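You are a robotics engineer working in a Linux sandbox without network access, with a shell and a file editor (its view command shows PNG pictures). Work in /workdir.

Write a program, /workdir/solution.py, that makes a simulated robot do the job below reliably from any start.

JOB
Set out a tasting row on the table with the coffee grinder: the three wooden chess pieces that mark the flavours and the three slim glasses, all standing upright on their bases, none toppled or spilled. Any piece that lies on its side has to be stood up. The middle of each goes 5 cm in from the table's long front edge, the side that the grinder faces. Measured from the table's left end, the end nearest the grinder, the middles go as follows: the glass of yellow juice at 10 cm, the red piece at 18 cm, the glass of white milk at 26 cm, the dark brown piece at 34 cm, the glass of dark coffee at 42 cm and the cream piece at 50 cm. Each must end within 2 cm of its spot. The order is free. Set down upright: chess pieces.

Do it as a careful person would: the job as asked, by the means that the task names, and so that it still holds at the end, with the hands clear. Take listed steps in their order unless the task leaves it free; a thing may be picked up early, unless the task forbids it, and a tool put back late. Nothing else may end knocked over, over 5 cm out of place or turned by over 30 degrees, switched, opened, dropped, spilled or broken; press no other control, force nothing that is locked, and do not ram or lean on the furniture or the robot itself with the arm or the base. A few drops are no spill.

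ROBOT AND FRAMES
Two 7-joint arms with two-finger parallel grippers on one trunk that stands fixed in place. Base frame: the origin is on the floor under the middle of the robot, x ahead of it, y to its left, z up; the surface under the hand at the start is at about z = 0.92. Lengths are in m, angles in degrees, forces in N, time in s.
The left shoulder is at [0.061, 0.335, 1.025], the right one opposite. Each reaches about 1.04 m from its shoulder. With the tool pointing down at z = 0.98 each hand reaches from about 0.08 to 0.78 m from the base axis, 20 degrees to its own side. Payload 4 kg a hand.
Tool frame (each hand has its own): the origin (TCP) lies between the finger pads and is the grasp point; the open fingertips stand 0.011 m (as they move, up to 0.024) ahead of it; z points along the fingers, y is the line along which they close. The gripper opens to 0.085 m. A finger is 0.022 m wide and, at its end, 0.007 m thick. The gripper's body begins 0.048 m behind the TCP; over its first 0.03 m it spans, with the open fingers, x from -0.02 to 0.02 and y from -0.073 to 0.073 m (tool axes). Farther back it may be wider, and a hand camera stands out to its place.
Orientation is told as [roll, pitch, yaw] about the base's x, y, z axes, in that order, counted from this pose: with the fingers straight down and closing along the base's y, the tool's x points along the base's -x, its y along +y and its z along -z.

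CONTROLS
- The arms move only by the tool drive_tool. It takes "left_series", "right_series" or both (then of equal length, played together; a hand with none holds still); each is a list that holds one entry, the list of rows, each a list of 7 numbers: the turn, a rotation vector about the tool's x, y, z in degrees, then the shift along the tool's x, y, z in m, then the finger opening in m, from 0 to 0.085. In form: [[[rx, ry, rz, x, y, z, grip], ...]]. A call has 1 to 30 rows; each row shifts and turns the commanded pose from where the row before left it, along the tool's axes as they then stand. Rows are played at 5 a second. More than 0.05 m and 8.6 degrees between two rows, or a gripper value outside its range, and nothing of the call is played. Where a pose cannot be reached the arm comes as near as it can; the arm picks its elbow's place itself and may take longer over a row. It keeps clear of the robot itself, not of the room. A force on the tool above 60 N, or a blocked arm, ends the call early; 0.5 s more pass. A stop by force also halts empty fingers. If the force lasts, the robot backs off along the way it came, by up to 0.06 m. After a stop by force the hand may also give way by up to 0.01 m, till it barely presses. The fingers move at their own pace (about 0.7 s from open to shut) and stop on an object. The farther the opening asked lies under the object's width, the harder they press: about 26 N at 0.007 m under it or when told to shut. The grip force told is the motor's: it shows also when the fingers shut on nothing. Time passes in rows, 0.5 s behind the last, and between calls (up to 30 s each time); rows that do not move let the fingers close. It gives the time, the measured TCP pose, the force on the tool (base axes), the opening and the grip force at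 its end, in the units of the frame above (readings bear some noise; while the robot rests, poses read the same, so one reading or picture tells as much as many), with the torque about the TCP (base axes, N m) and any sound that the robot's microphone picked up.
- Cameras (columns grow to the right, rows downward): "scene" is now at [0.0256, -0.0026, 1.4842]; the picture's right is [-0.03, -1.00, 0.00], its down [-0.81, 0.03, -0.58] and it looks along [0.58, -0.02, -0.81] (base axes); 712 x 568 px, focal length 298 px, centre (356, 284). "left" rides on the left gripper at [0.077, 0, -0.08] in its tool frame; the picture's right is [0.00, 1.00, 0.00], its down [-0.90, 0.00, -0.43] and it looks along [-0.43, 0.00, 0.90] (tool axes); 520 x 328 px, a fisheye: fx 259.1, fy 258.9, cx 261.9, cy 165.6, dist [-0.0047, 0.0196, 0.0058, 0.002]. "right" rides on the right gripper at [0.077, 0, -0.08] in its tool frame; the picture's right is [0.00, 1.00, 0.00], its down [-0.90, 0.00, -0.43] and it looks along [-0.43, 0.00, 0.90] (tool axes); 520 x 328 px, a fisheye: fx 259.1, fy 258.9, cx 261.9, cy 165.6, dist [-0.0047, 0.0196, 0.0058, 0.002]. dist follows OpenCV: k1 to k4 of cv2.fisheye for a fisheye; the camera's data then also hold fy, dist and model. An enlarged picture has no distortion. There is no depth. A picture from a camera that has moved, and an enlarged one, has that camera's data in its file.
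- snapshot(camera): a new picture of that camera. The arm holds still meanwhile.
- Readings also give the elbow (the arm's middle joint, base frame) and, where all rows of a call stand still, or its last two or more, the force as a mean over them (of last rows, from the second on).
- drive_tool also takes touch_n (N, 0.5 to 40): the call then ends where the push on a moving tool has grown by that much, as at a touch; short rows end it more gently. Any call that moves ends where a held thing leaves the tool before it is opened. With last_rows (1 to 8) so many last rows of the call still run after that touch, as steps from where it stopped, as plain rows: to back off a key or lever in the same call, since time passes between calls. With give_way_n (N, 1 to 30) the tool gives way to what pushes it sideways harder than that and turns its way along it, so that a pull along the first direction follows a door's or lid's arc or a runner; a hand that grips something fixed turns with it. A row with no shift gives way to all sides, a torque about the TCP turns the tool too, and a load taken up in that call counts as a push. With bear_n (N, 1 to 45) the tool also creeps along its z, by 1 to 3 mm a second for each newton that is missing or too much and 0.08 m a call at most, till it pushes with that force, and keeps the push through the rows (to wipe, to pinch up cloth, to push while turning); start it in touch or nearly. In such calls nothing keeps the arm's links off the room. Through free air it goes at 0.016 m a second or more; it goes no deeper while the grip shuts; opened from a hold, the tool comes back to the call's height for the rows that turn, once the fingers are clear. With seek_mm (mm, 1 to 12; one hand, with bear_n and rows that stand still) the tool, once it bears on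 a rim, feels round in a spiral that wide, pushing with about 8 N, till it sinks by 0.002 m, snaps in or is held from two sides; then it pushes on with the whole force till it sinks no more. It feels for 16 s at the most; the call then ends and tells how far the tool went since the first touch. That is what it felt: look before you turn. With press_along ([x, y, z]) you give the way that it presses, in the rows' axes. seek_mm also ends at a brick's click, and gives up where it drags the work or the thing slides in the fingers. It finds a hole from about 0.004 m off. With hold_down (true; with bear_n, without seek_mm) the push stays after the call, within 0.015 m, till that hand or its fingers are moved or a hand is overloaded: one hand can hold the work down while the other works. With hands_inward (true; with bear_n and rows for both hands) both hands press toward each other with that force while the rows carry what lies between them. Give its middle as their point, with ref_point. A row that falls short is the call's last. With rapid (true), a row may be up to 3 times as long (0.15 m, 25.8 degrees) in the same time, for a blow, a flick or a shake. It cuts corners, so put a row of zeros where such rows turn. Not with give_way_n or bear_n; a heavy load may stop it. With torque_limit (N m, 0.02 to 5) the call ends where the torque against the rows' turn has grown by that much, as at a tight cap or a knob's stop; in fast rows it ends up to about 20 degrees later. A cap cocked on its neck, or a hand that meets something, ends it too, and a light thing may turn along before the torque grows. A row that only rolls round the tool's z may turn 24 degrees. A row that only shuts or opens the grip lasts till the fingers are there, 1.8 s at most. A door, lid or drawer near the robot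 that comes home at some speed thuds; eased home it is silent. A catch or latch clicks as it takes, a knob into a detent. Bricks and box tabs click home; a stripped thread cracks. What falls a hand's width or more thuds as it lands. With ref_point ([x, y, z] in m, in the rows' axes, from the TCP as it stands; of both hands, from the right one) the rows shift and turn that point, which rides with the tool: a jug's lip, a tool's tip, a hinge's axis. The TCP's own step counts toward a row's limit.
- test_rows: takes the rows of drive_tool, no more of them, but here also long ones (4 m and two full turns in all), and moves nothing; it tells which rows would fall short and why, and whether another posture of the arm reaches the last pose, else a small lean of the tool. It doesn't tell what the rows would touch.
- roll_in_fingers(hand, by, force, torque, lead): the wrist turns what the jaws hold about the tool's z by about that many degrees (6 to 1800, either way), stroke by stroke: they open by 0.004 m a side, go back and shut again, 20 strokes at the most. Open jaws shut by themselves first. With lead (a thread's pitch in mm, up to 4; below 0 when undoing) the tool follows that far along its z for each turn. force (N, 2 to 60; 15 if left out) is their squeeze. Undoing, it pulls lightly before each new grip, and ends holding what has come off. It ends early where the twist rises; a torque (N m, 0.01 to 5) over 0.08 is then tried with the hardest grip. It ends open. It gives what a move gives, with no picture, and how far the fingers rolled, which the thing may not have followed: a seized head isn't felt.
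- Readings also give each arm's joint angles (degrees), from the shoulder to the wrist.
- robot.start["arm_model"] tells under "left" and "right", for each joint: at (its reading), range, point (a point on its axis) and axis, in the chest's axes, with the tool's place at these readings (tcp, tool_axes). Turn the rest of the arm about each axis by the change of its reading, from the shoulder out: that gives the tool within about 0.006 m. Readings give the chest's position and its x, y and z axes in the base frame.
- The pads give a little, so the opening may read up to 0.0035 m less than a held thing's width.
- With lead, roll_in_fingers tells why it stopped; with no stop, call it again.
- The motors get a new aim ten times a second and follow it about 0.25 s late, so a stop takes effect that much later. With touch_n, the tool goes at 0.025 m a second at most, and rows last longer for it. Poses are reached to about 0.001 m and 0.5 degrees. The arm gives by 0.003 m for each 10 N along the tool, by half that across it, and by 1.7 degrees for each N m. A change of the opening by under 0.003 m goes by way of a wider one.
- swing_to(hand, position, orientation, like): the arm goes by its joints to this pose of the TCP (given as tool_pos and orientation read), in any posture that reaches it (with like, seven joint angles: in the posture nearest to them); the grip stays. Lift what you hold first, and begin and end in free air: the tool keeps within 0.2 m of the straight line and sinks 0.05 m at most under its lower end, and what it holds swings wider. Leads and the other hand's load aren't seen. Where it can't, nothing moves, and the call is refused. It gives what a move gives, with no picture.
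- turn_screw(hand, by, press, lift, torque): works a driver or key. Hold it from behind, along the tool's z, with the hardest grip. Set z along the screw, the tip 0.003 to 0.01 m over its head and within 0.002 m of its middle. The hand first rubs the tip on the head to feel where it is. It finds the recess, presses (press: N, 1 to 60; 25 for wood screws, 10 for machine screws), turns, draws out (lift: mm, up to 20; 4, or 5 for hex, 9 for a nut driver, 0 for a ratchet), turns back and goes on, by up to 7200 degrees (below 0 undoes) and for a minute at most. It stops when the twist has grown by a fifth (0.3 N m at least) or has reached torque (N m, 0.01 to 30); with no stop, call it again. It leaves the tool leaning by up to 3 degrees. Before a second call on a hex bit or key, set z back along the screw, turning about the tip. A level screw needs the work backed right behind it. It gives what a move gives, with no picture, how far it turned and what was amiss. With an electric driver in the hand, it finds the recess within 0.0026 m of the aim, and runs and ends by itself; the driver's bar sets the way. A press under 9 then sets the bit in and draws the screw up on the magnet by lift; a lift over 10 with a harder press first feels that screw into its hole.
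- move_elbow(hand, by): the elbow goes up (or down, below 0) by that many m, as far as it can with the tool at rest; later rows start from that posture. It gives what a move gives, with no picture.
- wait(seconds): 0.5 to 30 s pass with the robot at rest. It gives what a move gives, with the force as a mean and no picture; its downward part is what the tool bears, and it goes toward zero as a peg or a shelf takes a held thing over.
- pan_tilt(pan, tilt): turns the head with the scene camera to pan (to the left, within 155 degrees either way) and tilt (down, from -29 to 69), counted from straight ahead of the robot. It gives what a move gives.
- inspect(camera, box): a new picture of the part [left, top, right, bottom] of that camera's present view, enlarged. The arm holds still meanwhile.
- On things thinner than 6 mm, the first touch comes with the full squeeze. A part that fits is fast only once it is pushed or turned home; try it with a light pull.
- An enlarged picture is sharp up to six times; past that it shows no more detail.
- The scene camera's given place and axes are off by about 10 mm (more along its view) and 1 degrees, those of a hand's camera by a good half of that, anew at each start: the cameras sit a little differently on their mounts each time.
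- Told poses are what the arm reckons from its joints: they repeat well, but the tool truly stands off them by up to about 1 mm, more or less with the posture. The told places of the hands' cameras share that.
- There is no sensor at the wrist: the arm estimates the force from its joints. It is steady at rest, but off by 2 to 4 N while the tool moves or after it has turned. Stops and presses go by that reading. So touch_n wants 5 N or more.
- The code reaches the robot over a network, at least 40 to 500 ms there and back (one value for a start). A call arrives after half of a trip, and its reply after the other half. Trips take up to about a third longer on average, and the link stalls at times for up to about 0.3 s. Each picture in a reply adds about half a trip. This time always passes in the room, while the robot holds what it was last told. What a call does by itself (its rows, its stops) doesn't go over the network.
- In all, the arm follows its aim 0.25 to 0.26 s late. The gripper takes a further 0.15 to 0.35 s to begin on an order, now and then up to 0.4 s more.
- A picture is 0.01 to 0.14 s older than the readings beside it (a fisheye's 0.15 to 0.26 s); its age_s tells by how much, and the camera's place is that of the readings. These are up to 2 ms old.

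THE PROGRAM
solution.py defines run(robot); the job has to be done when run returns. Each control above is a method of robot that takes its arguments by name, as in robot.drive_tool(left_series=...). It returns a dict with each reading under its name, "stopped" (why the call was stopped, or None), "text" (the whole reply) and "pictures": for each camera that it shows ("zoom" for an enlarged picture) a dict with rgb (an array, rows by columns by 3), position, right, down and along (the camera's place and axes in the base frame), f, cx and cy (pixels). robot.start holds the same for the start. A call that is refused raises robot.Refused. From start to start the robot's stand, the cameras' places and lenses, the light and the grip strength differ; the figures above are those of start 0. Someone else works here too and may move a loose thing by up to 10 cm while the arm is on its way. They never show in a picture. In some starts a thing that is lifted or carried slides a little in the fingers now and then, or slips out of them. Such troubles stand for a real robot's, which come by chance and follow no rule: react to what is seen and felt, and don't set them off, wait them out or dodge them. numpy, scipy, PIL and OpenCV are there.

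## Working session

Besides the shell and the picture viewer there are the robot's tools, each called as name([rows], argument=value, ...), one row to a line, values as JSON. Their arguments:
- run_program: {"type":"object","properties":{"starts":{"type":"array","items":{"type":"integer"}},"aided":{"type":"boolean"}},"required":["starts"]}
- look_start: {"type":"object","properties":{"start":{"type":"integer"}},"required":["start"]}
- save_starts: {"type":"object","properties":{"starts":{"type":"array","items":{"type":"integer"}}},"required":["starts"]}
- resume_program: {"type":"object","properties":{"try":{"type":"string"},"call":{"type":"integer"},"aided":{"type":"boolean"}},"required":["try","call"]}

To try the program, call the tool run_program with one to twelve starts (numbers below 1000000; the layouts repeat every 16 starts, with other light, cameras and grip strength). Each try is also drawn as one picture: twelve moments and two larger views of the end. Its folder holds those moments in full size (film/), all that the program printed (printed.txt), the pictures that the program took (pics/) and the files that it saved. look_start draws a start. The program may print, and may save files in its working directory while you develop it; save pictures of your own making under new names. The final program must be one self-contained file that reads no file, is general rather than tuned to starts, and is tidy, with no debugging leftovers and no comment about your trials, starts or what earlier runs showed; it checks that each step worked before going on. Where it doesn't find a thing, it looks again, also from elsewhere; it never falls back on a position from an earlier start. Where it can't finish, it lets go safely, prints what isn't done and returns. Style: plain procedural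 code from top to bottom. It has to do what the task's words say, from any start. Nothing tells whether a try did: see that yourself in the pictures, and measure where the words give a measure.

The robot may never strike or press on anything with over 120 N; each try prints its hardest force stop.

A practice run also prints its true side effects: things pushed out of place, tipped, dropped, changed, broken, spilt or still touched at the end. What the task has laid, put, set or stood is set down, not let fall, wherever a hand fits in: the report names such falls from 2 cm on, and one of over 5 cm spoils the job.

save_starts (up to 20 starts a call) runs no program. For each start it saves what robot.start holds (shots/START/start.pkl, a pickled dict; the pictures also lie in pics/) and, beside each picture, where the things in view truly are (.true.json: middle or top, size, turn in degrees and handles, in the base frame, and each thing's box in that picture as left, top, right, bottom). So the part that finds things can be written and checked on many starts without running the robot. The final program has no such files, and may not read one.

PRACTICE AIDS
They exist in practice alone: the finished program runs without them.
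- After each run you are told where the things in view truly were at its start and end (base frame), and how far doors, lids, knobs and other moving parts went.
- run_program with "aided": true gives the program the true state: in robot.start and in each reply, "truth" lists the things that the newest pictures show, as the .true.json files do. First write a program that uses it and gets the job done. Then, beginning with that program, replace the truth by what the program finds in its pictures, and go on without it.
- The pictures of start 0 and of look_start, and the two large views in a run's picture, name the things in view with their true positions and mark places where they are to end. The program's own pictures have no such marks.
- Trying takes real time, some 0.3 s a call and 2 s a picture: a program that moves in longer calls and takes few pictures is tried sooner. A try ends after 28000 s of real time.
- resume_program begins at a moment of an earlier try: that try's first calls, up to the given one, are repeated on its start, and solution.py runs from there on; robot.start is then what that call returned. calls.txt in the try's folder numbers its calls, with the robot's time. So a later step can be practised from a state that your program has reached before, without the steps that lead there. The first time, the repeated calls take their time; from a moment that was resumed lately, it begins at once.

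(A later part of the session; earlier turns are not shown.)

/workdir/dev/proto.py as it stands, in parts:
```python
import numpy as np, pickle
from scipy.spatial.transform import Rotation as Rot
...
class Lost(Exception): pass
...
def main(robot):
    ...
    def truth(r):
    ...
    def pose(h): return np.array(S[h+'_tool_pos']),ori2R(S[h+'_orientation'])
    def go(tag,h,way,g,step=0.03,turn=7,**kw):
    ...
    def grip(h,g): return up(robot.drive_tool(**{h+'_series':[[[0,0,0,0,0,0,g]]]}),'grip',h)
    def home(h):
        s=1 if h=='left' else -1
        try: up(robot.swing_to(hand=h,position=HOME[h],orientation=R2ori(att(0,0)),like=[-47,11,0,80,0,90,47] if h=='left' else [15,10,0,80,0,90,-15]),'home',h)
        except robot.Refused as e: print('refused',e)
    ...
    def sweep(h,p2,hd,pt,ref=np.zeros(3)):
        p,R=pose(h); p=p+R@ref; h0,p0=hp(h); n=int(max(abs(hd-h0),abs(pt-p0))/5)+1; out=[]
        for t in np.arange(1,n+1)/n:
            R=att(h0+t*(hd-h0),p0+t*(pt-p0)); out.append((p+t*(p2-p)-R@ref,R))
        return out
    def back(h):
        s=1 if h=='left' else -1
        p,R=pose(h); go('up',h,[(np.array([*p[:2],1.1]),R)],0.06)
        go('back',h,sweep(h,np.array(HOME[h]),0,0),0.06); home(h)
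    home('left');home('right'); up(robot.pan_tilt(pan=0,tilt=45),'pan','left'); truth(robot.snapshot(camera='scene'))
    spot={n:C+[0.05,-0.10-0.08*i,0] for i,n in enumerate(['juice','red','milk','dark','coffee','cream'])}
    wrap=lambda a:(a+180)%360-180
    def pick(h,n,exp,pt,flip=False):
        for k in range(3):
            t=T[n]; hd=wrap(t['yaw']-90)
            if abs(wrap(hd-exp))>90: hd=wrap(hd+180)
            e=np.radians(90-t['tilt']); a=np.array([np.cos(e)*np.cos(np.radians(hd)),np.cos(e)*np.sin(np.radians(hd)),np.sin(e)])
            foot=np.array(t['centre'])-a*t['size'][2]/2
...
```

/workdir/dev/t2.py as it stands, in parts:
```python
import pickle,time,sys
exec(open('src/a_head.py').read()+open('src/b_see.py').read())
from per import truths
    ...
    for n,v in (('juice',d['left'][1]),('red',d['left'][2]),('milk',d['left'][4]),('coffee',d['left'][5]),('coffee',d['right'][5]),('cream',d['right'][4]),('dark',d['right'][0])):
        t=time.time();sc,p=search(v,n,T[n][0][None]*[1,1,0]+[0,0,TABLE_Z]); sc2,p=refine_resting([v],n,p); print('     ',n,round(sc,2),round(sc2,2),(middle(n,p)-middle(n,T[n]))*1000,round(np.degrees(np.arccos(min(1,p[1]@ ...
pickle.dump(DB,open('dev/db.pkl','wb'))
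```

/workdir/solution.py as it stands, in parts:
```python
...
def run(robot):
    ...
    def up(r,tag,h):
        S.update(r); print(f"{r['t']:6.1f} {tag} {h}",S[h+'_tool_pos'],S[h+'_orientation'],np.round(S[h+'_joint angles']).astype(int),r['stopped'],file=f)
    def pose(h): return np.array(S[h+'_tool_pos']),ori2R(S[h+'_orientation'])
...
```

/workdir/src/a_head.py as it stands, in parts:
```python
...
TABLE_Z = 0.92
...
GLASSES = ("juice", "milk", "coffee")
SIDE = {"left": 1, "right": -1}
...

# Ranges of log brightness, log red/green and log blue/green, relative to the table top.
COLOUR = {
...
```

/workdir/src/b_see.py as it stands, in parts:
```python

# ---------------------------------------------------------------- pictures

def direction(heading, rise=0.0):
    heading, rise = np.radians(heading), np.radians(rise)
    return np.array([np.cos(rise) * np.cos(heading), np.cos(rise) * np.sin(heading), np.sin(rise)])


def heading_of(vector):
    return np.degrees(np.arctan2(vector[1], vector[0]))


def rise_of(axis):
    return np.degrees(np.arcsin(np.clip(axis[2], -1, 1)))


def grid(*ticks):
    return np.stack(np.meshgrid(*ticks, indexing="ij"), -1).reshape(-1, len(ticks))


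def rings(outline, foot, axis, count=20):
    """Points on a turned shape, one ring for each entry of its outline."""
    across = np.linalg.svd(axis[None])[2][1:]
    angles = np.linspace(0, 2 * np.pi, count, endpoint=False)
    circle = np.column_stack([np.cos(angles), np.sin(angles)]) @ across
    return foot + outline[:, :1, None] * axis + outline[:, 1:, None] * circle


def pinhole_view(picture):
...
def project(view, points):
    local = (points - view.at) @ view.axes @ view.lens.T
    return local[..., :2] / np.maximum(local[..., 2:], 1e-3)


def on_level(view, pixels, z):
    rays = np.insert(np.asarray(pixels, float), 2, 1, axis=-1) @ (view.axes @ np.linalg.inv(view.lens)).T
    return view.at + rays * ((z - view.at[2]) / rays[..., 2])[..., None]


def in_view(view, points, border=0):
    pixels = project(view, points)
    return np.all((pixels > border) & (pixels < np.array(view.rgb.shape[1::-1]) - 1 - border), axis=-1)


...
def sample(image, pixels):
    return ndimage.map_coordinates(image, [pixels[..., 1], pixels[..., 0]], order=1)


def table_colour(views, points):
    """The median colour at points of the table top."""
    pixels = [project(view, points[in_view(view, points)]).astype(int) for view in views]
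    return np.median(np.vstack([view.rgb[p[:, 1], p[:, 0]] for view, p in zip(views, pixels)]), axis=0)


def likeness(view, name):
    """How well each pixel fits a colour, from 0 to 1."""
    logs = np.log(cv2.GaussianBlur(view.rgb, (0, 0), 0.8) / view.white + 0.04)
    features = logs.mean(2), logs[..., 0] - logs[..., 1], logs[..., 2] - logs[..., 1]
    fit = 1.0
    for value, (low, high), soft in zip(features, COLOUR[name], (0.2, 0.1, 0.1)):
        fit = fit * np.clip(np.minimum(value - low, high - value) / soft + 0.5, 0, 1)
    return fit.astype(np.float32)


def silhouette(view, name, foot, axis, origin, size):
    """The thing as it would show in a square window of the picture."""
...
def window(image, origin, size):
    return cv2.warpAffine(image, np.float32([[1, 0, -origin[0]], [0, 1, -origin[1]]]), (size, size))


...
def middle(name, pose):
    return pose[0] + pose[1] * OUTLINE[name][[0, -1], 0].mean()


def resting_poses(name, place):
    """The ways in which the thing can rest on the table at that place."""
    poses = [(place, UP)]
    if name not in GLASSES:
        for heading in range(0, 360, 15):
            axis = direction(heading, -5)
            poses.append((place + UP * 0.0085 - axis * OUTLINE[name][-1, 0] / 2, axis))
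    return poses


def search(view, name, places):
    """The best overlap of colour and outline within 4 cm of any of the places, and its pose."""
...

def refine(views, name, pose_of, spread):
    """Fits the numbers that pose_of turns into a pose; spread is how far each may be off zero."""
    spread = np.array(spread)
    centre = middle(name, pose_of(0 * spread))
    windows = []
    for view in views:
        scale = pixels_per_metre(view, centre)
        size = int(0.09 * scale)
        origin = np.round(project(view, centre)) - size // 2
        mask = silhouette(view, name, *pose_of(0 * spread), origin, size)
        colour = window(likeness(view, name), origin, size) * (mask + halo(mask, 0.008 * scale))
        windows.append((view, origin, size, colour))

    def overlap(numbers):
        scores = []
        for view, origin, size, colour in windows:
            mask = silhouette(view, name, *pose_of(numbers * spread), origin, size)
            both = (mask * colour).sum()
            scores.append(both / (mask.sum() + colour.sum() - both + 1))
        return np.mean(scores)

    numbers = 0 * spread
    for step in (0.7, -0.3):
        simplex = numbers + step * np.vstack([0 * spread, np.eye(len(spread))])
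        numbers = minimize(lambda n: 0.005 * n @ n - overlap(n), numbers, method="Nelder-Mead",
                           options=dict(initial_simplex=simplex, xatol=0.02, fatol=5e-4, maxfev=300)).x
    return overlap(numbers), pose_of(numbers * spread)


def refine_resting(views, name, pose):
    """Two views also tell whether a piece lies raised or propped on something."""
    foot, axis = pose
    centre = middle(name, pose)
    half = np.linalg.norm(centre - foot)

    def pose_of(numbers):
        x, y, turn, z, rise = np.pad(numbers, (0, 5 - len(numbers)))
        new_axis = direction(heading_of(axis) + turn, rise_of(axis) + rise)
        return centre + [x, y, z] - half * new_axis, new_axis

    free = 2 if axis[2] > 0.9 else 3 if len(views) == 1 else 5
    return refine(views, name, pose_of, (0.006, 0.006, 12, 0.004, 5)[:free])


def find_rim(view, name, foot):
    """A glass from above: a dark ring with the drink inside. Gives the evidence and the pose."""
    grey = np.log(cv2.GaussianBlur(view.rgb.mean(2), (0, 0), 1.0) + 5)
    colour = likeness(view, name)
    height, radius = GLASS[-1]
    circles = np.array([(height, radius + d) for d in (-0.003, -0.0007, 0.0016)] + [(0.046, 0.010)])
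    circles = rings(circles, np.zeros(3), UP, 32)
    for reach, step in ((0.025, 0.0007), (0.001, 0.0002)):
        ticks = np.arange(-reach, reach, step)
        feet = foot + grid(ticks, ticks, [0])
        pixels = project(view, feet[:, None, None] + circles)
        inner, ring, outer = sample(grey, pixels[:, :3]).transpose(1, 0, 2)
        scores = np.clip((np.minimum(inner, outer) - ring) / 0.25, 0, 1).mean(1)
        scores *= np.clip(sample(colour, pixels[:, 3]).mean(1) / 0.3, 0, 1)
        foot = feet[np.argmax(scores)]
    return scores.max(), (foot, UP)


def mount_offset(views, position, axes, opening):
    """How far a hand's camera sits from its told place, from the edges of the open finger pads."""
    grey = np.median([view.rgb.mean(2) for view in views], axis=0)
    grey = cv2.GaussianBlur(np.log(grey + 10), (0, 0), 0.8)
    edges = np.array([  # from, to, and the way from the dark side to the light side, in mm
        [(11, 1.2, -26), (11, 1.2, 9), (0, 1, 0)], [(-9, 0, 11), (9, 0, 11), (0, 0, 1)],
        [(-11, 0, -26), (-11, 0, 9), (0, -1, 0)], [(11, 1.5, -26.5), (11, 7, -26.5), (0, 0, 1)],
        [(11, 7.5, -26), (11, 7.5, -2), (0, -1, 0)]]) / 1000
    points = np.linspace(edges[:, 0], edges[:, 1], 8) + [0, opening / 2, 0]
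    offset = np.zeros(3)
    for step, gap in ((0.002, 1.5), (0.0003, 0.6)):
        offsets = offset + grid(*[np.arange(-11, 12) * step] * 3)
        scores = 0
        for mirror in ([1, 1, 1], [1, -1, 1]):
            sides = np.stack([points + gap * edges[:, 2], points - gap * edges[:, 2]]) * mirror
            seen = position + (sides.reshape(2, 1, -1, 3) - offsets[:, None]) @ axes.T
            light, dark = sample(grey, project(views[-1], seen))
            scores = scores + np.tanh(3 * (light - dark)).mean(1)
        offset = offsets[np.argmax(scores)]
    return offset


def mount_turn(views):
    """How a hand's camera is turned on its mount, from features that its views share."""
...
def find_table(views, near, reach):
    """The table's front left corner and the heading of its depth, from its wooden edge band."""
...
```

View /workdir/dev/a.png

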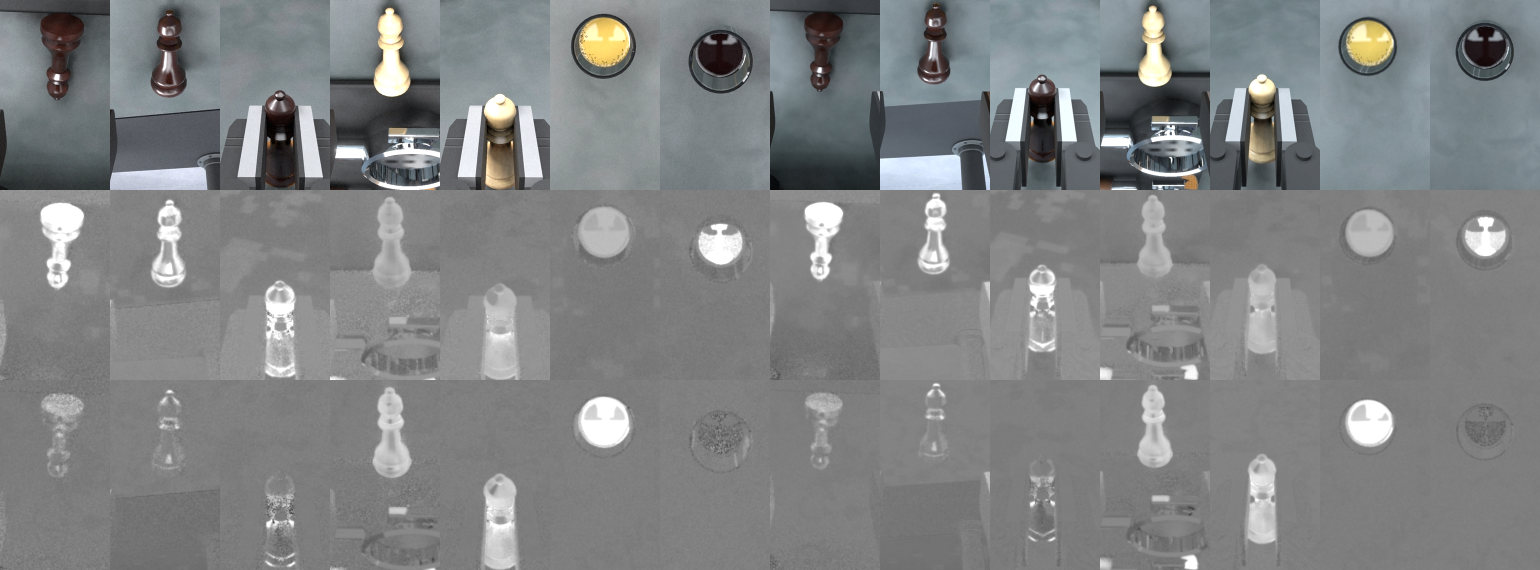

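```bash
cd /workdir; python3 - <<'EOF'
import re
s=open('src/a_head.py').read()
s=s[:s.index('# Ranges of log')]+'''# Ranges of log brightness, saturation and hue (degrees), relative to the table top's colour.
COLOUR = {
    "red": ((-9, 9), (0.55, 9), (-28, 0)),
    "cream": ((-0.7, 9), (0.13, 0.55), (41, 62)),
    "dark": ((-9, -0.15), (0.14, 0.85), (-5, 18)),
    "juice": ((-0.5, 9), (0.18, 9), (60, 85)),
    "milk": ((0.2, 1.2), (0.04, 0.13), (28, 80)),
    "coffee": ((-9, -0.35), (0.05, 0.7), (-60, 0)),
    "edge band": ((-1.2, 9), (0.25, 9), (25, 65)),
}
'''
open('src/a_head.py','w').write(s)
s=open('src/b_see.py').read()
s=s.replace('''    logs = np.log(cv2.GaussianBlur(view.rgb, (0, 0), 0.8) / view.white + 0.04)
    features = logs.mean(2), logs[..., 0] - logs[..., 1], logs[..., 2] - logs[..., 1]
    fit = 1.0
    for value, (low, high), soft in zip(features, COLOUR[name], (0.2, 0.1, 0.1)):
''','''    blur = 1.5 if name in GLASSES else 0.9
    logs = np.log(cv2.GaussianBlur(view.rgb, (0, 0), blur) / view.white + 0.04)
    reddish, yellowish = logs[..., 0] - logs[..., 1], logs[..., 1] - logs[..., 2]
    features = logs.mean(2), np.hypot(reddish, yellowish), np.degrees(np.arctan2(yellowish, reddish))
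    fit = 1.0
    for value, (low, high), soft in zip(features, COLOUR[name], (0.2, 0.4 * COLOUR[name][1][0], 6)):
''')
s+='''

def stereo_points(views):
    """Points on the edges of whatever rises from the table, by matching views level by level."""
    levels = TABLE_Z + np.r_[-0.9, -0.7, -0.5, -0.35, -0.25, -0.17, -0.11, -0.07, -0.04, -0.02,
                             np.arange(-0.008, 0.27, 0.003)]
    size = views[0].rgb.shape[1::-1]
    greys = [np.log(view.rgb.mean(2) + 15) for view in views]
    details = [np.tanh(8 * (cv2.GaussianBlur(g, (0, 0), 1) - cv2.GaussianBlur(g, (0, 0), 3))) for g in greys]
    usable = cv2.erode((np.max([v.rgb.max(2) for v in views], axis=0) > 5).astype(np.float32), np.ones((13, 13)))
    usable[int(project(views[0], views[0].fingertip)[1]) - 8:] = 0
    clouds = []
    for view, detail in zip(views, details):
        others = sorted(range(len(views)), key=lambda i: np.linalg.norm(views[i].at - view.at))[1:6]
        energy = cv2.blur(detail * detail, (7, 7))
        corners = np.float32([[200, 150], [480, 150], [480, 300], [200, 300]])
        best, best_level = np.zeros_like(detail), np.full_like(detail, TABLE_Z)
        for level in levels:
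            total, count = 0, 0
            for i in others:
                there = project(views[i], on_level(view, corners, level)).astype(np.float32)
                warp = cv2.getPerspectiveTransform(there, corners)
                other = cv2.warpPerspective(details[i] * usable, warp, size)
                total += 2 * cv2.blur(detail * other, (7, 7)) / (energy + cv2.blur(other * other, (7, 7)) + 0.02)
                count += (other != 0).astype(np.float32)
            score = total / np.maximum(count, 3)
            best_level[score > best] = level
            best = np.maximum(best, score)
        rows, columns = np.nonzero((best > 0.68) & (np.abs(detail) * usable > 0.2) & (best_level > TABLE_Z + 0.011))
        clouds.append(on_level(view, np.column_stack([columns, rows]), best_level[rows, columns]))
    points = np.vstack(clouds)
    support = sum(cKDTree(cloud).query(points, distance_upper_bound=0.004)[0] < 1 for cloud in clouds)
    return points[support >= 3]
'''
open('src/b_see.py','w').write(s)
EOF
sed -i "s/search(v,n,T\[n\]\[0\]\[None\]\*\[1,1,0\]+\[0,0,TABLE_Z\])/search(v,n,pl)/" dev/t2.py; python3 dev/t2.py | tr -s ' ' | sed 's/.*juice/juice/' | grep juice
cat > dev/t5.py <<'EOF'
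import pickle,time,sys
exec(open('src/a_head.py').read()+open('src/b_see.py').read())
DB=pickle.load(open('dev/db.pkl','rb'))
def hm(P,C):
    im=np.zeros((330,760),np.float32); P=P[np.argsort(P[:,2])]-C
    r=((0.55-P[:,0])/0.00185).astype(int); c=((0.1-P[:,1])/0.00185).astype(int); ok=(r>=0)&(r<330)&(c>=0)&(c<760)
    im[r[ok],c[ok]]=P[ok,2]; im=cv2.dilate(im,np.ones((2,2))); o=cv2.applyColorMap(np.clip(np.sqrt(im/0.27)*255,0,255).astype(np.uint8),cv2.COLORMAP_JET); o[im==0]=255
    cv2.rectangle(o,(54,-1),(800,297),(0,0,0)); return o
if __name__=='__main__':
  t=[]
  for s in (7,8,9,16):
    d=DB[s]
    for v in d['left']+d['right']: v.fingertip=v.pose[0]+v.pose[1]@[0.011,0,0.011]
    t0=time.time();P=np.vstack([stereo_points(d[h]) for h in SIDE]); print(len(P),time.time()-t0); t.append(hm(P,d['C']))
  cv2.imwrite('dev/a.png',np.vstack([np.hstack(t[:2]),np.hstack(t[2:])]))
EOF
python3 dev/t5.py
```

```text
juice 0.85 0.85 [3.9 0.6 0. ] 0; red 0.78 0.87 [10.4 -0. 0.5] 1; milk 0.78 0.8 [6.1 1.5 0. ] 0; coffee 0.73 0.73 [6.9 1. 0. ] 0; coffee 0.64 0.63 [-0.9 0.7 0. ] 0; cream 0.78 0.77 [1.8 0. 0.5] 1; dark 0.7 0.7 [ 2.9 1.6 -2.5] 11;
juice 0.87 0.88 [-3.4 0.3 0. ] 0; red 0.79 0.87 [2.3 0.4 0.5] 1; milk 0.79 0.79 [-2.5 2.6 0. ] 0; coffee 0.57 0.56 [0.7 3.1 0. ] 0; coffee 0.67 0.65 [-2.5 -0.4 0. ] 0; cream 0.78 0.77 [-0. 1.3 0.5] 1; dark 0.78 0.83 [ 0.4 1. -2.5] 9;
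juice 0.85 0.85 [-2.7 0.7 0. ] 0; red 0.79 0.89 [2.7 1.4 0.5] 1; milk 0.8 0.81 [-0.7 3. 0. ] 0; coffee 0.63 0.62 [-0.3 1.9 0. ] 0; coffee 0.62 0.61 [ 1.2 -0.4 0. ] 0; cream 0.63 0.62 [1.3 0.3 0.5] 2; dark 0.8 0.83 [ 3.2 1.1 -2.5] 8;
juice 0.83 0.83 [-4.1 0.7 0. ] 0; red 0.78 0.87 [1. 1.3 0.5] 1; milk 0.75 0.75 [-2.4 3.6 0. ] 0; coffee 0.67 0.66 [-0.5 2.8 0. ] 0; coffee 0.67 0.66 [ 0.2 -0.6 0. ] 0; cream 0.78 0.77 [3. 0.4 0.5] 1; dark 0.73 0.75 [ 3.3 0.6 -2.5] 10;
juice 0.76 0.76 [-1.6 0.9 0. ] 0; red 0.79 0.87 [5.2 1.4 0.5] 1; milk 0.8 0.82 [1.8 2.6 0. ] 0; coffee 0.81 0.81 [1.2 2.2 0. ] 0; coffee 0.7 0.69 [1.8 1.4 0. ] 0; cream 0.79 0.78 [4.1 0.6 0.5] 1; dark 0.73 0.74 [ 4.7 2. -2.5] 9;
juice 0.84 0.84 [-0.1 2.6 0. ] 0; red 0.8 0.86 [6.3 3.2 0.5] 2; milk 0.77 0.78 [2.9 4.6 0. ] 0; coffee 0.64 0.63 [2.3 5.8 0. ] 0; coffee 0.68 0.68 [7.3 5.5 0. ] 0; cream 0.78 0.76 [8.8 4.9 0.5] 1; dark 0.73 0.77 [11.3 6. -2.5] 11;
206342 35.95447564125061
204281 35.23625326156616
222769 35.73798704147339
197307 36.799516677856445
```

View /workdir/dev/a.png

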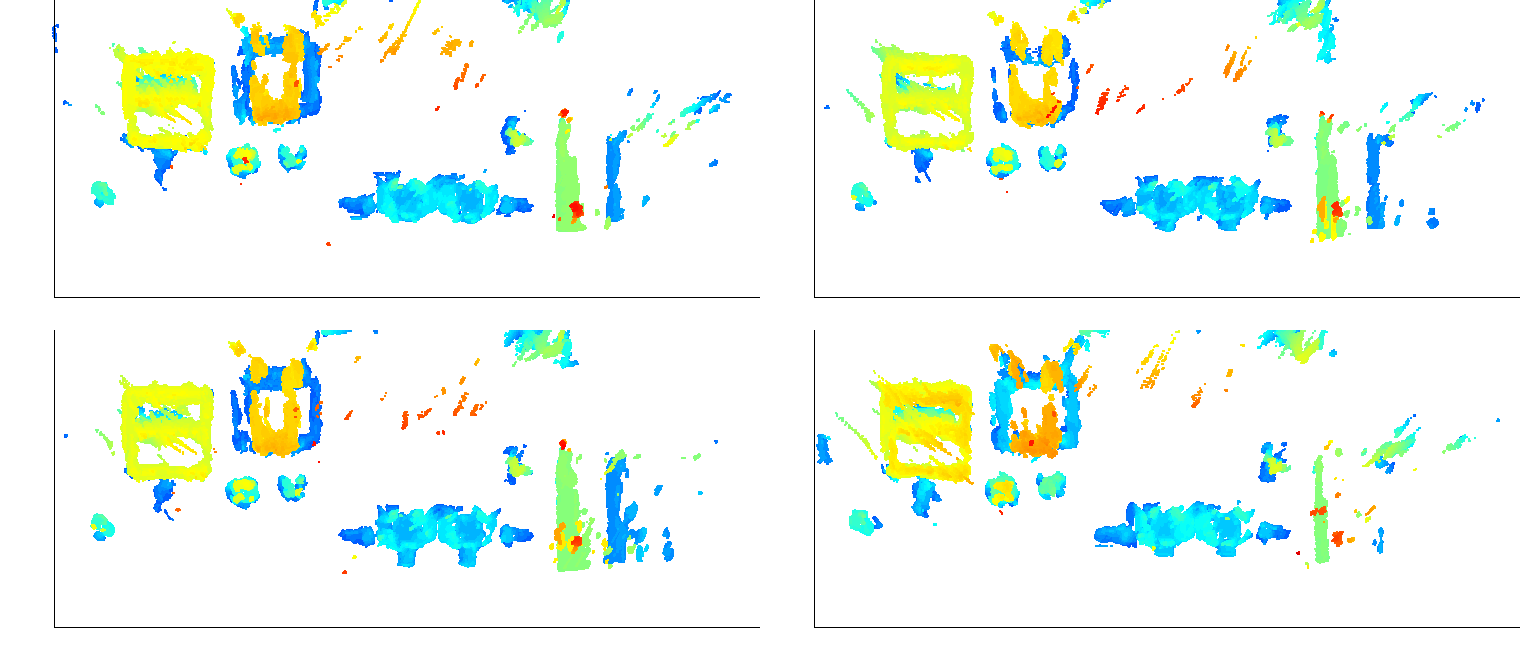

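```bash
cd /workdir; tail -12 runs/004_start5/calls.txt; python3 - <<'EOF'
s=open('dev/proto.py').read()
a=s.index("    home('left');home('right')"); 
s=s[:a]+"""    h='right'; truth(robot.snapshot(camera='right'))
    f=np.array([-0.03,-0.0009,0.0307]); W=sweep(h,np.array([0.49,0.10,0.935]),20,75,f)
    for i in range(0,len(W),2):
        r=go('c',h,W[i:i+2],0,step=0.02,turn=3); p,R=pose(h)
        for t in r['truth']:
            if t['name']=='chess bishop' and np.linalg.norm(t['centre']-p)<0.1: print('   in hand',R.T@(t['centre']-p),t['tilt'],S[h+'_grip_width'],r['stopped'],file=sys.stderr)
"""
s=s.replace("import numpy as np, pickle","import numpy as np, pickle, sys\nsys.stdout=open('log.txt','w')")
open('solution.py','w').write(s)
EOF
```

```text
43 100.6 s drive_tool
44 100.8 s inspect
45 102.1 s drive_tool
46 106.0 s drive_tool
47 106.2 s inspect
48 106.4 s snapshot
49 106.6 s snapshot
50 108.8 s wait
51 109.0 s snapshot
52 111.2 s wait
53 111.3 s snapshot
54 113.5 s wait
```

resume_program(try="004_start5", call=45, aided=true)

```text
start 5: the program ran to its end; ended at 117 s after 12 calls; force stops 0; side effects: none; picture: runs/006_start5/film.png
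truly, at the start (base frame, m): chess queen middle [0.677, 0.242, 0.928], turned -110.0 degrees; machine table top [0.58, 0.0, 0.92], turned -90.0 degrees; chess bishop middle [0.608, -0.416, 0.931], turned 2.0 degrees; chess bishop middle [0.606, -0.116, 0.928], turned -180.0 degrees; aroma glass middle [0.63, 0.35, 0.969], turned -90.0 degrees; aroma glass middle [0.69, 0.09, 0.969], turned -90.0 degrees; aroma glass middle [0.7, 0.0, 0.969], turned -90.0 degrees; black-handled portafilter middle [0.55, -0.21, 0.941], turned -90.0 degrees; tamping mat middle [0.56, -0.27, 0.923], turned -90.0 degrees; wood-handled portafilter middle [0.55, -0.325, 0.941], turned -90.0 degrees; knock box middle [0.8, 0.23, 0.967], turned -90.0 degrees
truly, at the end (base frame, m): chess queen middle [0.487, 0.259, 0.947], turned 159.0 degrees; machine table top [0.58, 0.0, 0.92], turned -90.0 degrees; chess bishop middle [0.532, 0.077, 0.928], turned -113.0 degrees; chess bishop middle [0.606, -0.116, 0.928], turned -180.0 degrees; aroma glass middle [0.63, 0.35, 0.969], turned -90.0 degrees; aroma glass middle [0.69, 0.09, 0.969], turned -90.0 degrees; aroma glass middle [0.7, 0.0, 0.969], turned -90.0 degrees; black-handled portafilter middle [0.55, -0.21, 0.941], turned -90.0 degrees; knock box middle [0.8, 0.23, 0.967], turned -90.0 degrees; tamping mat middle [0.56, -0.27, 0.923], turned -90.0 degrees; grinder catch tray middle [0.842, 0.03, 0.927], turned -90.0 degrees; grind key middle [0.847, 0.03, 1.155], slid to -0.0 (shut 0.0, open 0.002); grinder power switch middle [0.825, 0.03, 1.208], turned to 50.0 degrees (shut 0.0, open 50.0); wood-handled portafilter middle [0.55, -0.325, 0.941], turned -90.0 degrees
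truly, parts that move: espresso machine power switch turns from 0 (shut) to 50 (open) degrees: 50 at the start, 50 to 50 on the way, 50 at the end; grind key slides from 0 (shut) to 2 (open) mm: -0 at the start, -0 to -0 on the way, -0 at the end; grinder power switch turns from 0 (shut) to 50 (open) degrees: 50 at the start, 50 to 50 on the way, 50 at the end
   in hand [-0.0061 -0.0008  0.0241] 85 0.0126 None
   in hand [-0.0065 -0.0008  0.0237] 76 0.0126 None
   in hand [-0.0068 -0.0001  0.0242] 67 0.0126 None
   in hand [-0.0072 -0.0007  0.0239] 57 0.0126 None
   in hand [-0.0002 -0.0111  0.0626] 96 0.0 None
```

```bash
cd /workdir; sed -i 's/W=sweep(h,np.array(\[0.49,0.10,0.935\]),20,75,f)/p,R=pose(h); W=[(p+[-0.001*i,0.004*i,0],R) for i in range(1,21)]/; s/step=0.02,turn=3/step=0.003,turn=3/' solution.py
```

```text
(no output)
```

resume_program(try="004_start5", call=45, aided=true)

```text
start 5: the program ran to its end; ended at 115 s after 11 calls; force stops 0; side effects: none; picture: runs/007_start5/film.png
truly, at the start (base frame, m): chess queen middle [0.677, 0.242, 0.928], turned -110.0 degrees; machine table top [0.58, 0.0, 0.92], turned -90.0 degrees; chess bishop middle [0.608, -0.416, 0.931], turned 2.0 degrees; chess bishop middle [0.606, -0.116, 0.928], turned -180.0 degrees; aroma glass middle [0.63, 0.35, 0.969], turned -90.0 degrees; aroma glass middle [0.69, 0.09, 0.969], turned -90.0 degrees; aroma glass middle [0.7, 0.0, 0.969], turned -90.0 degrees; black-handled portafilter middle [0.55, -0.21, 0.941], turned -90.0 degrees; tamping mat middle [0.56, -0.27, 0.923], turned -90.0 degrees; wood-handled portafilter middle [0.55, -0.325, 0.941], turned -90.0 degrees; knock box middle [0.8, 0.23, 0.967], turned -90.0 degrees
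truly, at the end (base frame, m): chess queen middle [0.487, 0.259, 0.947], turned 159.0 degrees; machine table top [0.58, 0.0, 0.92], turned -90.0 degrees; chess bishop middle [0.508, 0.047, 0.928], turned 86.0 degrees; chess bishop middle [0.606, -0.116, 0.928], turned -180.0 degrees; aroma glass middle [0.63, 0.35, 0.969], turned -90.0 degrees; aroma glass middle [0.69, 0.09, 0.969], turned -90.0 degrees; aroma glass middle [0.7, 0.0, 0.969], turned -90.0 degrees; black-handled portafilter middle [0.55, -0.21, 0.941], turned -90.0 degrees; grinder catch tray middle [0.842, 0.03, 0.927], turned -90.0 degrees; tamping mat middle [0.56, -0.27, 0.923], turned -90.0 degrees; knock box middle [0.8, 0.23, 0.967], turned -90.0 degrees; wood-handled portafilter middle [0.55, -0.325, 0.941], turned -90.0 degrees
   in hand [-0.0069  0.0001  0.0234] 95 0.0126 None
   in hand [-0.0071 -0.0003  0.0234] 95 0.0126 None
   in hand [-0.0065  0.0001  0.0242] 95 0.0126 None
   in hand [0.0003 0.0042 0.0434] 95 0.0 None
```

```bash
cd /workdir; cat > src/a_head.py <<'EOF'
"""Sets out a tasting row of three glasses and three upright chess pieces.

The hand cameras measure the table and what stands on it, and the head camera
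keeps track of the six things. Each is looked at closely, carried low to its
spot and set down by touch. A lying piece is taken by its collar and turned
upright; if the hand has no room for that, it is first laid in the open.

A thing's pose is (foot, axis): the middle of its base, and the way to its top.
A hand's pose is [x, y, z, heading, pitch]: the heading points to the camera's
side of the hand, and the pitch raises the fingers from straight down that way.
"""
from itertools import combinations, product
from types import SimpleNamespace

import cv2
import numpy as np
from scipy import ndimage
from scipy.optimize import least_squares, minimize
from scipy.spatial import cKDTree
from scipy.spatial.transform import Rotation

UP = np.array([0.0, 0.0, 1.0])
TABLE_Z = 0.92
WORK_LENGTH, WORK_DEPTH = 0.96, 0.46  # the stretch of the table up to the espresso machine

ROW_DEPTH = 0.05
ROW = {"red": 0.18, "cream": 0.50, "dark": 0.34, "juice": 0.10, "milk": 0.26, "coffee": 0.42}
GLASSES = ("juice", "milk", "coffee")
TOLERANCE = 0.012

# Outlines as (height, radius); of a glass it is the drink that shows.
STEM = [(0, 10.8), (5, 11), (9.5, 10), (13, 7.3), (18, 4.6)]
BISHOP = np.array(STEM + [(28, 3.3), (30.5, 6.8), (36, 3.8), (40, 6.1), (43.5, 5.7), (47, 2.2), (50, 1.5)]) / 1000
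QUEEN = np.array(STEM + [(31, 3.3), (33.5, 6.8), (37, 4), (43, 5.7), (47, 7), (51, 2.3), (54, 1.5)]) / 1000
DRINK = np.array([(14, 15.5), (24, 17.8), (34, 18.3), (46, 18)]) / 1000
GLASS = np.array([(0, 15), (15, 18), (30, 19.5), (45, 19.5), (60, 19), (75, 18), (88, 17), (98, 16)]) / 1000
OUTLINE = {"red": QUEEN, "cream": BISHOP, "dark": BISHOP, "juice": DRINK, "milk": DRINK, "coffee": DRINK}
COLLAR = 0.031
LYING_RISE = -5

# Ranges of log brightness, saturation and hue (degrees), relative to the table top's colour.
COLOUR = {
    "red": ((-9, 9), (0.55, 9), (-28, 0)),
    "cream": ((-0.7, 9), (0.13, 0.55), (41, 62)),
    "dark": ((-9, -0.15), (0.14, 0.85), (-5, 18)),
    "juice": ((-0.5, 9), (0.18, 9), (60, 85)),
    "milk": ((0.2, 1.2), (0.04, 0.13), (28, 80)),
    "coffee": ((-9, -0.35), (0.05, 0.7), (-60, 0)),
    "edge band": ((-1.2, 9), (0.25, 9), (25, 65)),
}

SIDE = {"left": 1, "right": -1}
SHOULDER = np.array([0.061, 0.335, 1.025])
UPPER_ARM, FOREARM, HAND_LENGTH = 0.42, 0.314, 0.31
# Poses of the left hand with their postures; the right hand mirrors them.
PARKED = [0.24, 0.48, 1.16, 0, 0], [-40, -12, 0, 95, 0, 96, 40]
READY = [0.44, 0.24, 1.12, 0, 0], [14, 10, 0, 80, 0, 90, -14]
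CARRY_HEIGHT = 0.012
HOVER_Z = TABLE_Z + 0.16


class Trouble(Exception):
    """A step did not work out."""
EOF
python3 - <<'EOF'
s=open('src/b_see.py').read()
s=s.replace("axis = direction(heading, -5)","axis = direction(heading, LYING_RISE)")
s=s.replace('''def grid(''','''def upright(pose):
    return pose[1][2] > 0.9


def grid(''').replace("free = 2 if axis[2] > 0.9 else","free = 2 if upright(pose) else")
s=s.replace('''def find_rim(view, name, foot):
    """A glass from above: a dark ring with the drink inside. Gives the evidence and the pose."""
    grey = np.log(cv2.GaussianBlur(view.rgb.mean(2), (0, 0), 1.0) + 5)
    colour = likeness(view, name)
''','''def find_rim(view, foot):
    """From above a glass's rim is a dark ring. Gives how much of it shows, and the pose."""
    grey = np.log(cv2.GaussianBlur(view.rgb.mean(2), (0, 0), 1.0) + 5)
''').replace(" + [(0.046, 0.010)])",")").replace("pixels[:, :3]","pixels").replace("        scores *= np.clip(sample(colour, pixels[:, 3]).mean(1) / 0.3, 0, 1)\n","")
s=s.replace("def mount_offset(views, position, axes, opening):","def mount_offset(views, opening):").replace("    offset = np.zeros(3)\n    for step, gap","    position, axes = views[-1].tool\n    offset = np.zeros(3)\n    for step, gap")
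s=s.replace('''    usable[int(project(views[0], views[0].fingertip)[1]) - 8:] = 0
''','''    usable *= 1 - finger_mask(views[0], 0.085, 0.003)
''').replace("np.arange(-0.008, 0.27, 0.003)","np.arange(-0.008, 0.23, 0.004)")
s=s.replace('''def mount_offset(''','''def finger_mask(view, opening, margin):
    """The part of a hand camera's picture that its own fingers cover."""
    position, axes = view.tool
    tip = 0.024 - 0.013 * (opening / 0.085) ** 2 + margin
    inner = opening / 2 - margin
    corners = np.vstack([grid([-0.011, 0.011], [inner, opening / 2 + 0.012], [tip, -0.027]),
                         grid([-0.02, 0.02], [inner + 0.01, 0.09], [-0.025, -0.06])])
    mask = np.zeros(view.rgb.shape[:2], np.float32)
    for mirror in ([1, 1, 1], [1, -1, 1]):
        pixels = project(view, position + (corners * mirror) @ axes.T)
        cv2.fillConvexPoly(mask, cv2.convexHull(np.round(pixels).astype(np.int32)), 1)
    return mask


def mount_offset(''')
s=s.replace("def refine(views, name, pose_of, spread):","def refine(views, name, pose_of, spread, hidden=None):")
s=s.replace('''        windows.append((view, origin, size, colour))
''','''        shown = 1 if hidden is None else 1 - window(hidden, origin, size)
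        windows.append((view, origin, size, colour * shown, shown))
''').replace('''colour in windows:
            mask = silhouette(view, name, *pose_of(numbers * spread), origin, size)''','''colour, shown in windows:
            mask = silhouette(view, name, *pose_of(numbers * spread), origin, size) * shown''')
s=s.replace('''    return points[support >= 3]
''','''    points = points[support >= 3]
    return points[cKDTree(points).query(points, k=[40], distance_upper_bound=0.008)[0][:, 0] < 1]
''')
open('src/b_see.py','w').write(s)
EOF
cat > src/c_move.py <<'EOF'


# ---------------------------------------------------------------- moving

def tool_axes(poses):
    angles = np.asarray(poses, float)[..., 3:] * [1, -1]
    return Rotation.from_euler("ZY", angles, degrees=True).as_matrix() * [1, -1, -1]


def shifted(pose, shift):
    return pose + np.r_[shift, 0, 0]


def shoulder(hand):
    return SHOULDER * [1, SIDE[hand], 1]


def tool_frame(w, hand):
    turn = Rotation.from_euler("xyz", w.read[hand + "_orientation"], degrees=True)
    return np.array(w.read[hand + "_tool_pos"]), turn.as_matrix() * [-1, 1, -1]


def hand_pose(w, hand):
    """The measured pose, its heading within half a turn of the way the arm points."""
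    position, axes = tool_frame(w, hand)
    bearing = heading_of(position - shoulder(hand))
    heading = bearing + (heading_of(axes[:, 1]) + 90 - bearing + 180) % 360 - 180
    return np.r_[position, heading, np.degrees(np.arctan2(axes[2, 0], -axes[2, 2]))]


def between(keys, step, turn):
    """Poses from the first key through the others, in even steps."""
    poses = [keys[0]]
    for start, end in zip(keys, keys[1:]):
        change = np.subtract(end, start)
        count = int(max(np.linalg.norm(change[:3]) / step, np.linalg.norm(change[3:]) / turn)) + 1
        poses.extend(np.linspace(start, end, count + 1)[1:])
    return np.array(poses)


def series(w, hand, poses):
    position, axes = tool_frame(w, hand)
    rows = []
    for pose in poses:
        turn = Rotation.from_matrix(axes.T @ tool_axes(pose)).as_rotvec(degrees=True)
        rows.append(np.r_[turn, (pose[:3] - position) @ axes, w.grip[hand]].tolist())
        position, axes = pose[:3], tool_axes(pose)
    return {hand + "_series": [rows]}


def glide(w, hand, keys, step=0.035, turn=7, **guard):
    """Moves through the poses; false if the move was stopped on the way."""
    poses = between([hand_pose(w, hand), *keys], step, turn)
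    for part in np.array_split(poses, -(-len(poses) // 26)):
        lead_in = between([hand_pose(w, hand), part[0]], 0.04, 7.5)[1:]
        reply = w.robot.drive_tool(**series(w, hand, [*lead_in, *part[1:]][:30]), **guard)
        w.read.update(reply)
        if reply["stopped"]:
            return False
    return True


def arrived(w, hand, pose):
    position, axes = tool_frame(w, hand)
    return (np.linalg.norm(position - pose[:3]) < 0.008
            and Rotation.from_matrix(axes.T @ tool_axes(pose)).magnitude() < np.radians(5))


def set_grip(w, hand, opening):
    w.grip[hand] = opening
    w.read.update(w.robot.drive_tool(**{hand + "_series": [[[0, 0, 0, 0, 0, 0, opening]]]}))


def swing(w, hand, pose, posture):
    """Goes through free air to the pose, in that posture if there is a way to it."""
    orientation = Rotation.from_matrix(tool_axes(pose) * [-1, 1, -1]).as_euler("xyz", degrees=True)
    try:
        w.read.update(w.robot.swing_to(hand=hand, position=pose[:3].tolist(),
                                       orientation=orientation.tolist(), like=posture))
    except w.robot.Refused:
        glide(w, hand, [pose])


def mirrored(hand, station):
    return np.array(station[0]) * [1, SIDE[hand], 1, 1, 1]


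def go_to(w, hand, station):
    swing(w, hand, mirrored(hand, station), station[1])


def withdraw(w, hand):
    """Raises the empty hand clear of everything and parks it."""
    pose = hand_pose(w, hand)
    pose[2] = max(pose[2], HOVER_Z)
    glide(w, hand, [pose])
    if w.read[hand + "_joint angles"][5] < 0:
        # A wrist bent upward comes back through its straight position in line with the arm.
        bearing = heading_of(pose[:3] - shoulder(hand))
        ahead = (shoulder(hand) + 0.57 * direction(bearing))[:2]
        glide(w, hand, [np.r_[ahead, HOVER_Z + 0.04, bearing, pose[4]]])
        swing(w, hand, np.r_[ahead, HOVER_Z + 0.04, bearing, 15], [float(-SIDE[hand] * bearing), 20, 0, 75, 0, 70, 0])
    glide(w, hand, [mirrored(hand, READY)])
    go_to(w, hand, PARKED)


def lower_to_touch(w, hand, expected_z):
    """Lowers what is held until it bears on something; an early touch has to repeat to count."""
    for _ in range(6):
        pose = hand_pose(w, hand)
        goal = np.r_[pose[:2], min(expected_z, pose[2]) - 0.007, pose[3:]]
        if glide(w, hand, [goal], step=0.002, touch_n=5):
            return False
        z = hand_pose(w, hand)[2]
        if z < expected_z + 0.003 or pose[2] - z < 0.0015:
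            return True
    return False


# ---------------------------------------------------------------- looking

def on_table(w, length, depth):
    """The point that far from the table's left end and that far in from its front edge."""
    return (w.corner + np.multiply.outer(depth, direction(w.heading))
            + np.multiply.outer(length, direction(w.heading - 90)))


def table_coordinates(w, points):
    return (points - w.corner) @ direction(w.heading - 90), (points - w.corner) @ direction(w.heading)


def spot(w, name):
    return on_table(w, ROW[name], ROW_DEPTH)


def correct(view, offset, turn):
    view.at = view.at + view.tool[1] @ offset
    view.axes = view.axes @ turn


def calibrate(w, camera, views, offset=np.zeros(3), turn=np.eye(3)):
    """Adds a correction of the camera's mount, for these views and for all later ones."""
    w.cameras[camera].offset += offset
    w.cameras[camera].turn = w.cameras[camera].turn @ turn
    for view in views:
        correct(view, offset, turn)


def view_from(w, camera, reply):
    picture = next(iter(reply["pictures"].values()))
    view = pinhole_view(picture)
    view.tool = tool_frame(w, camera) if camera in SIDE else (view.at, np.eye(3))
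    view.white = w.cameras[camera].white
    correct(view, w.cameras[camera].offset, w.cameras[camera].turn)
    return view


def look(w, camera):
    w.read.update(w.robot.wait(seconds=0.5))
    return view_from(w, camera, w.robot.snapshot(camera=camera))


def look_at(w, camera, point, radius):
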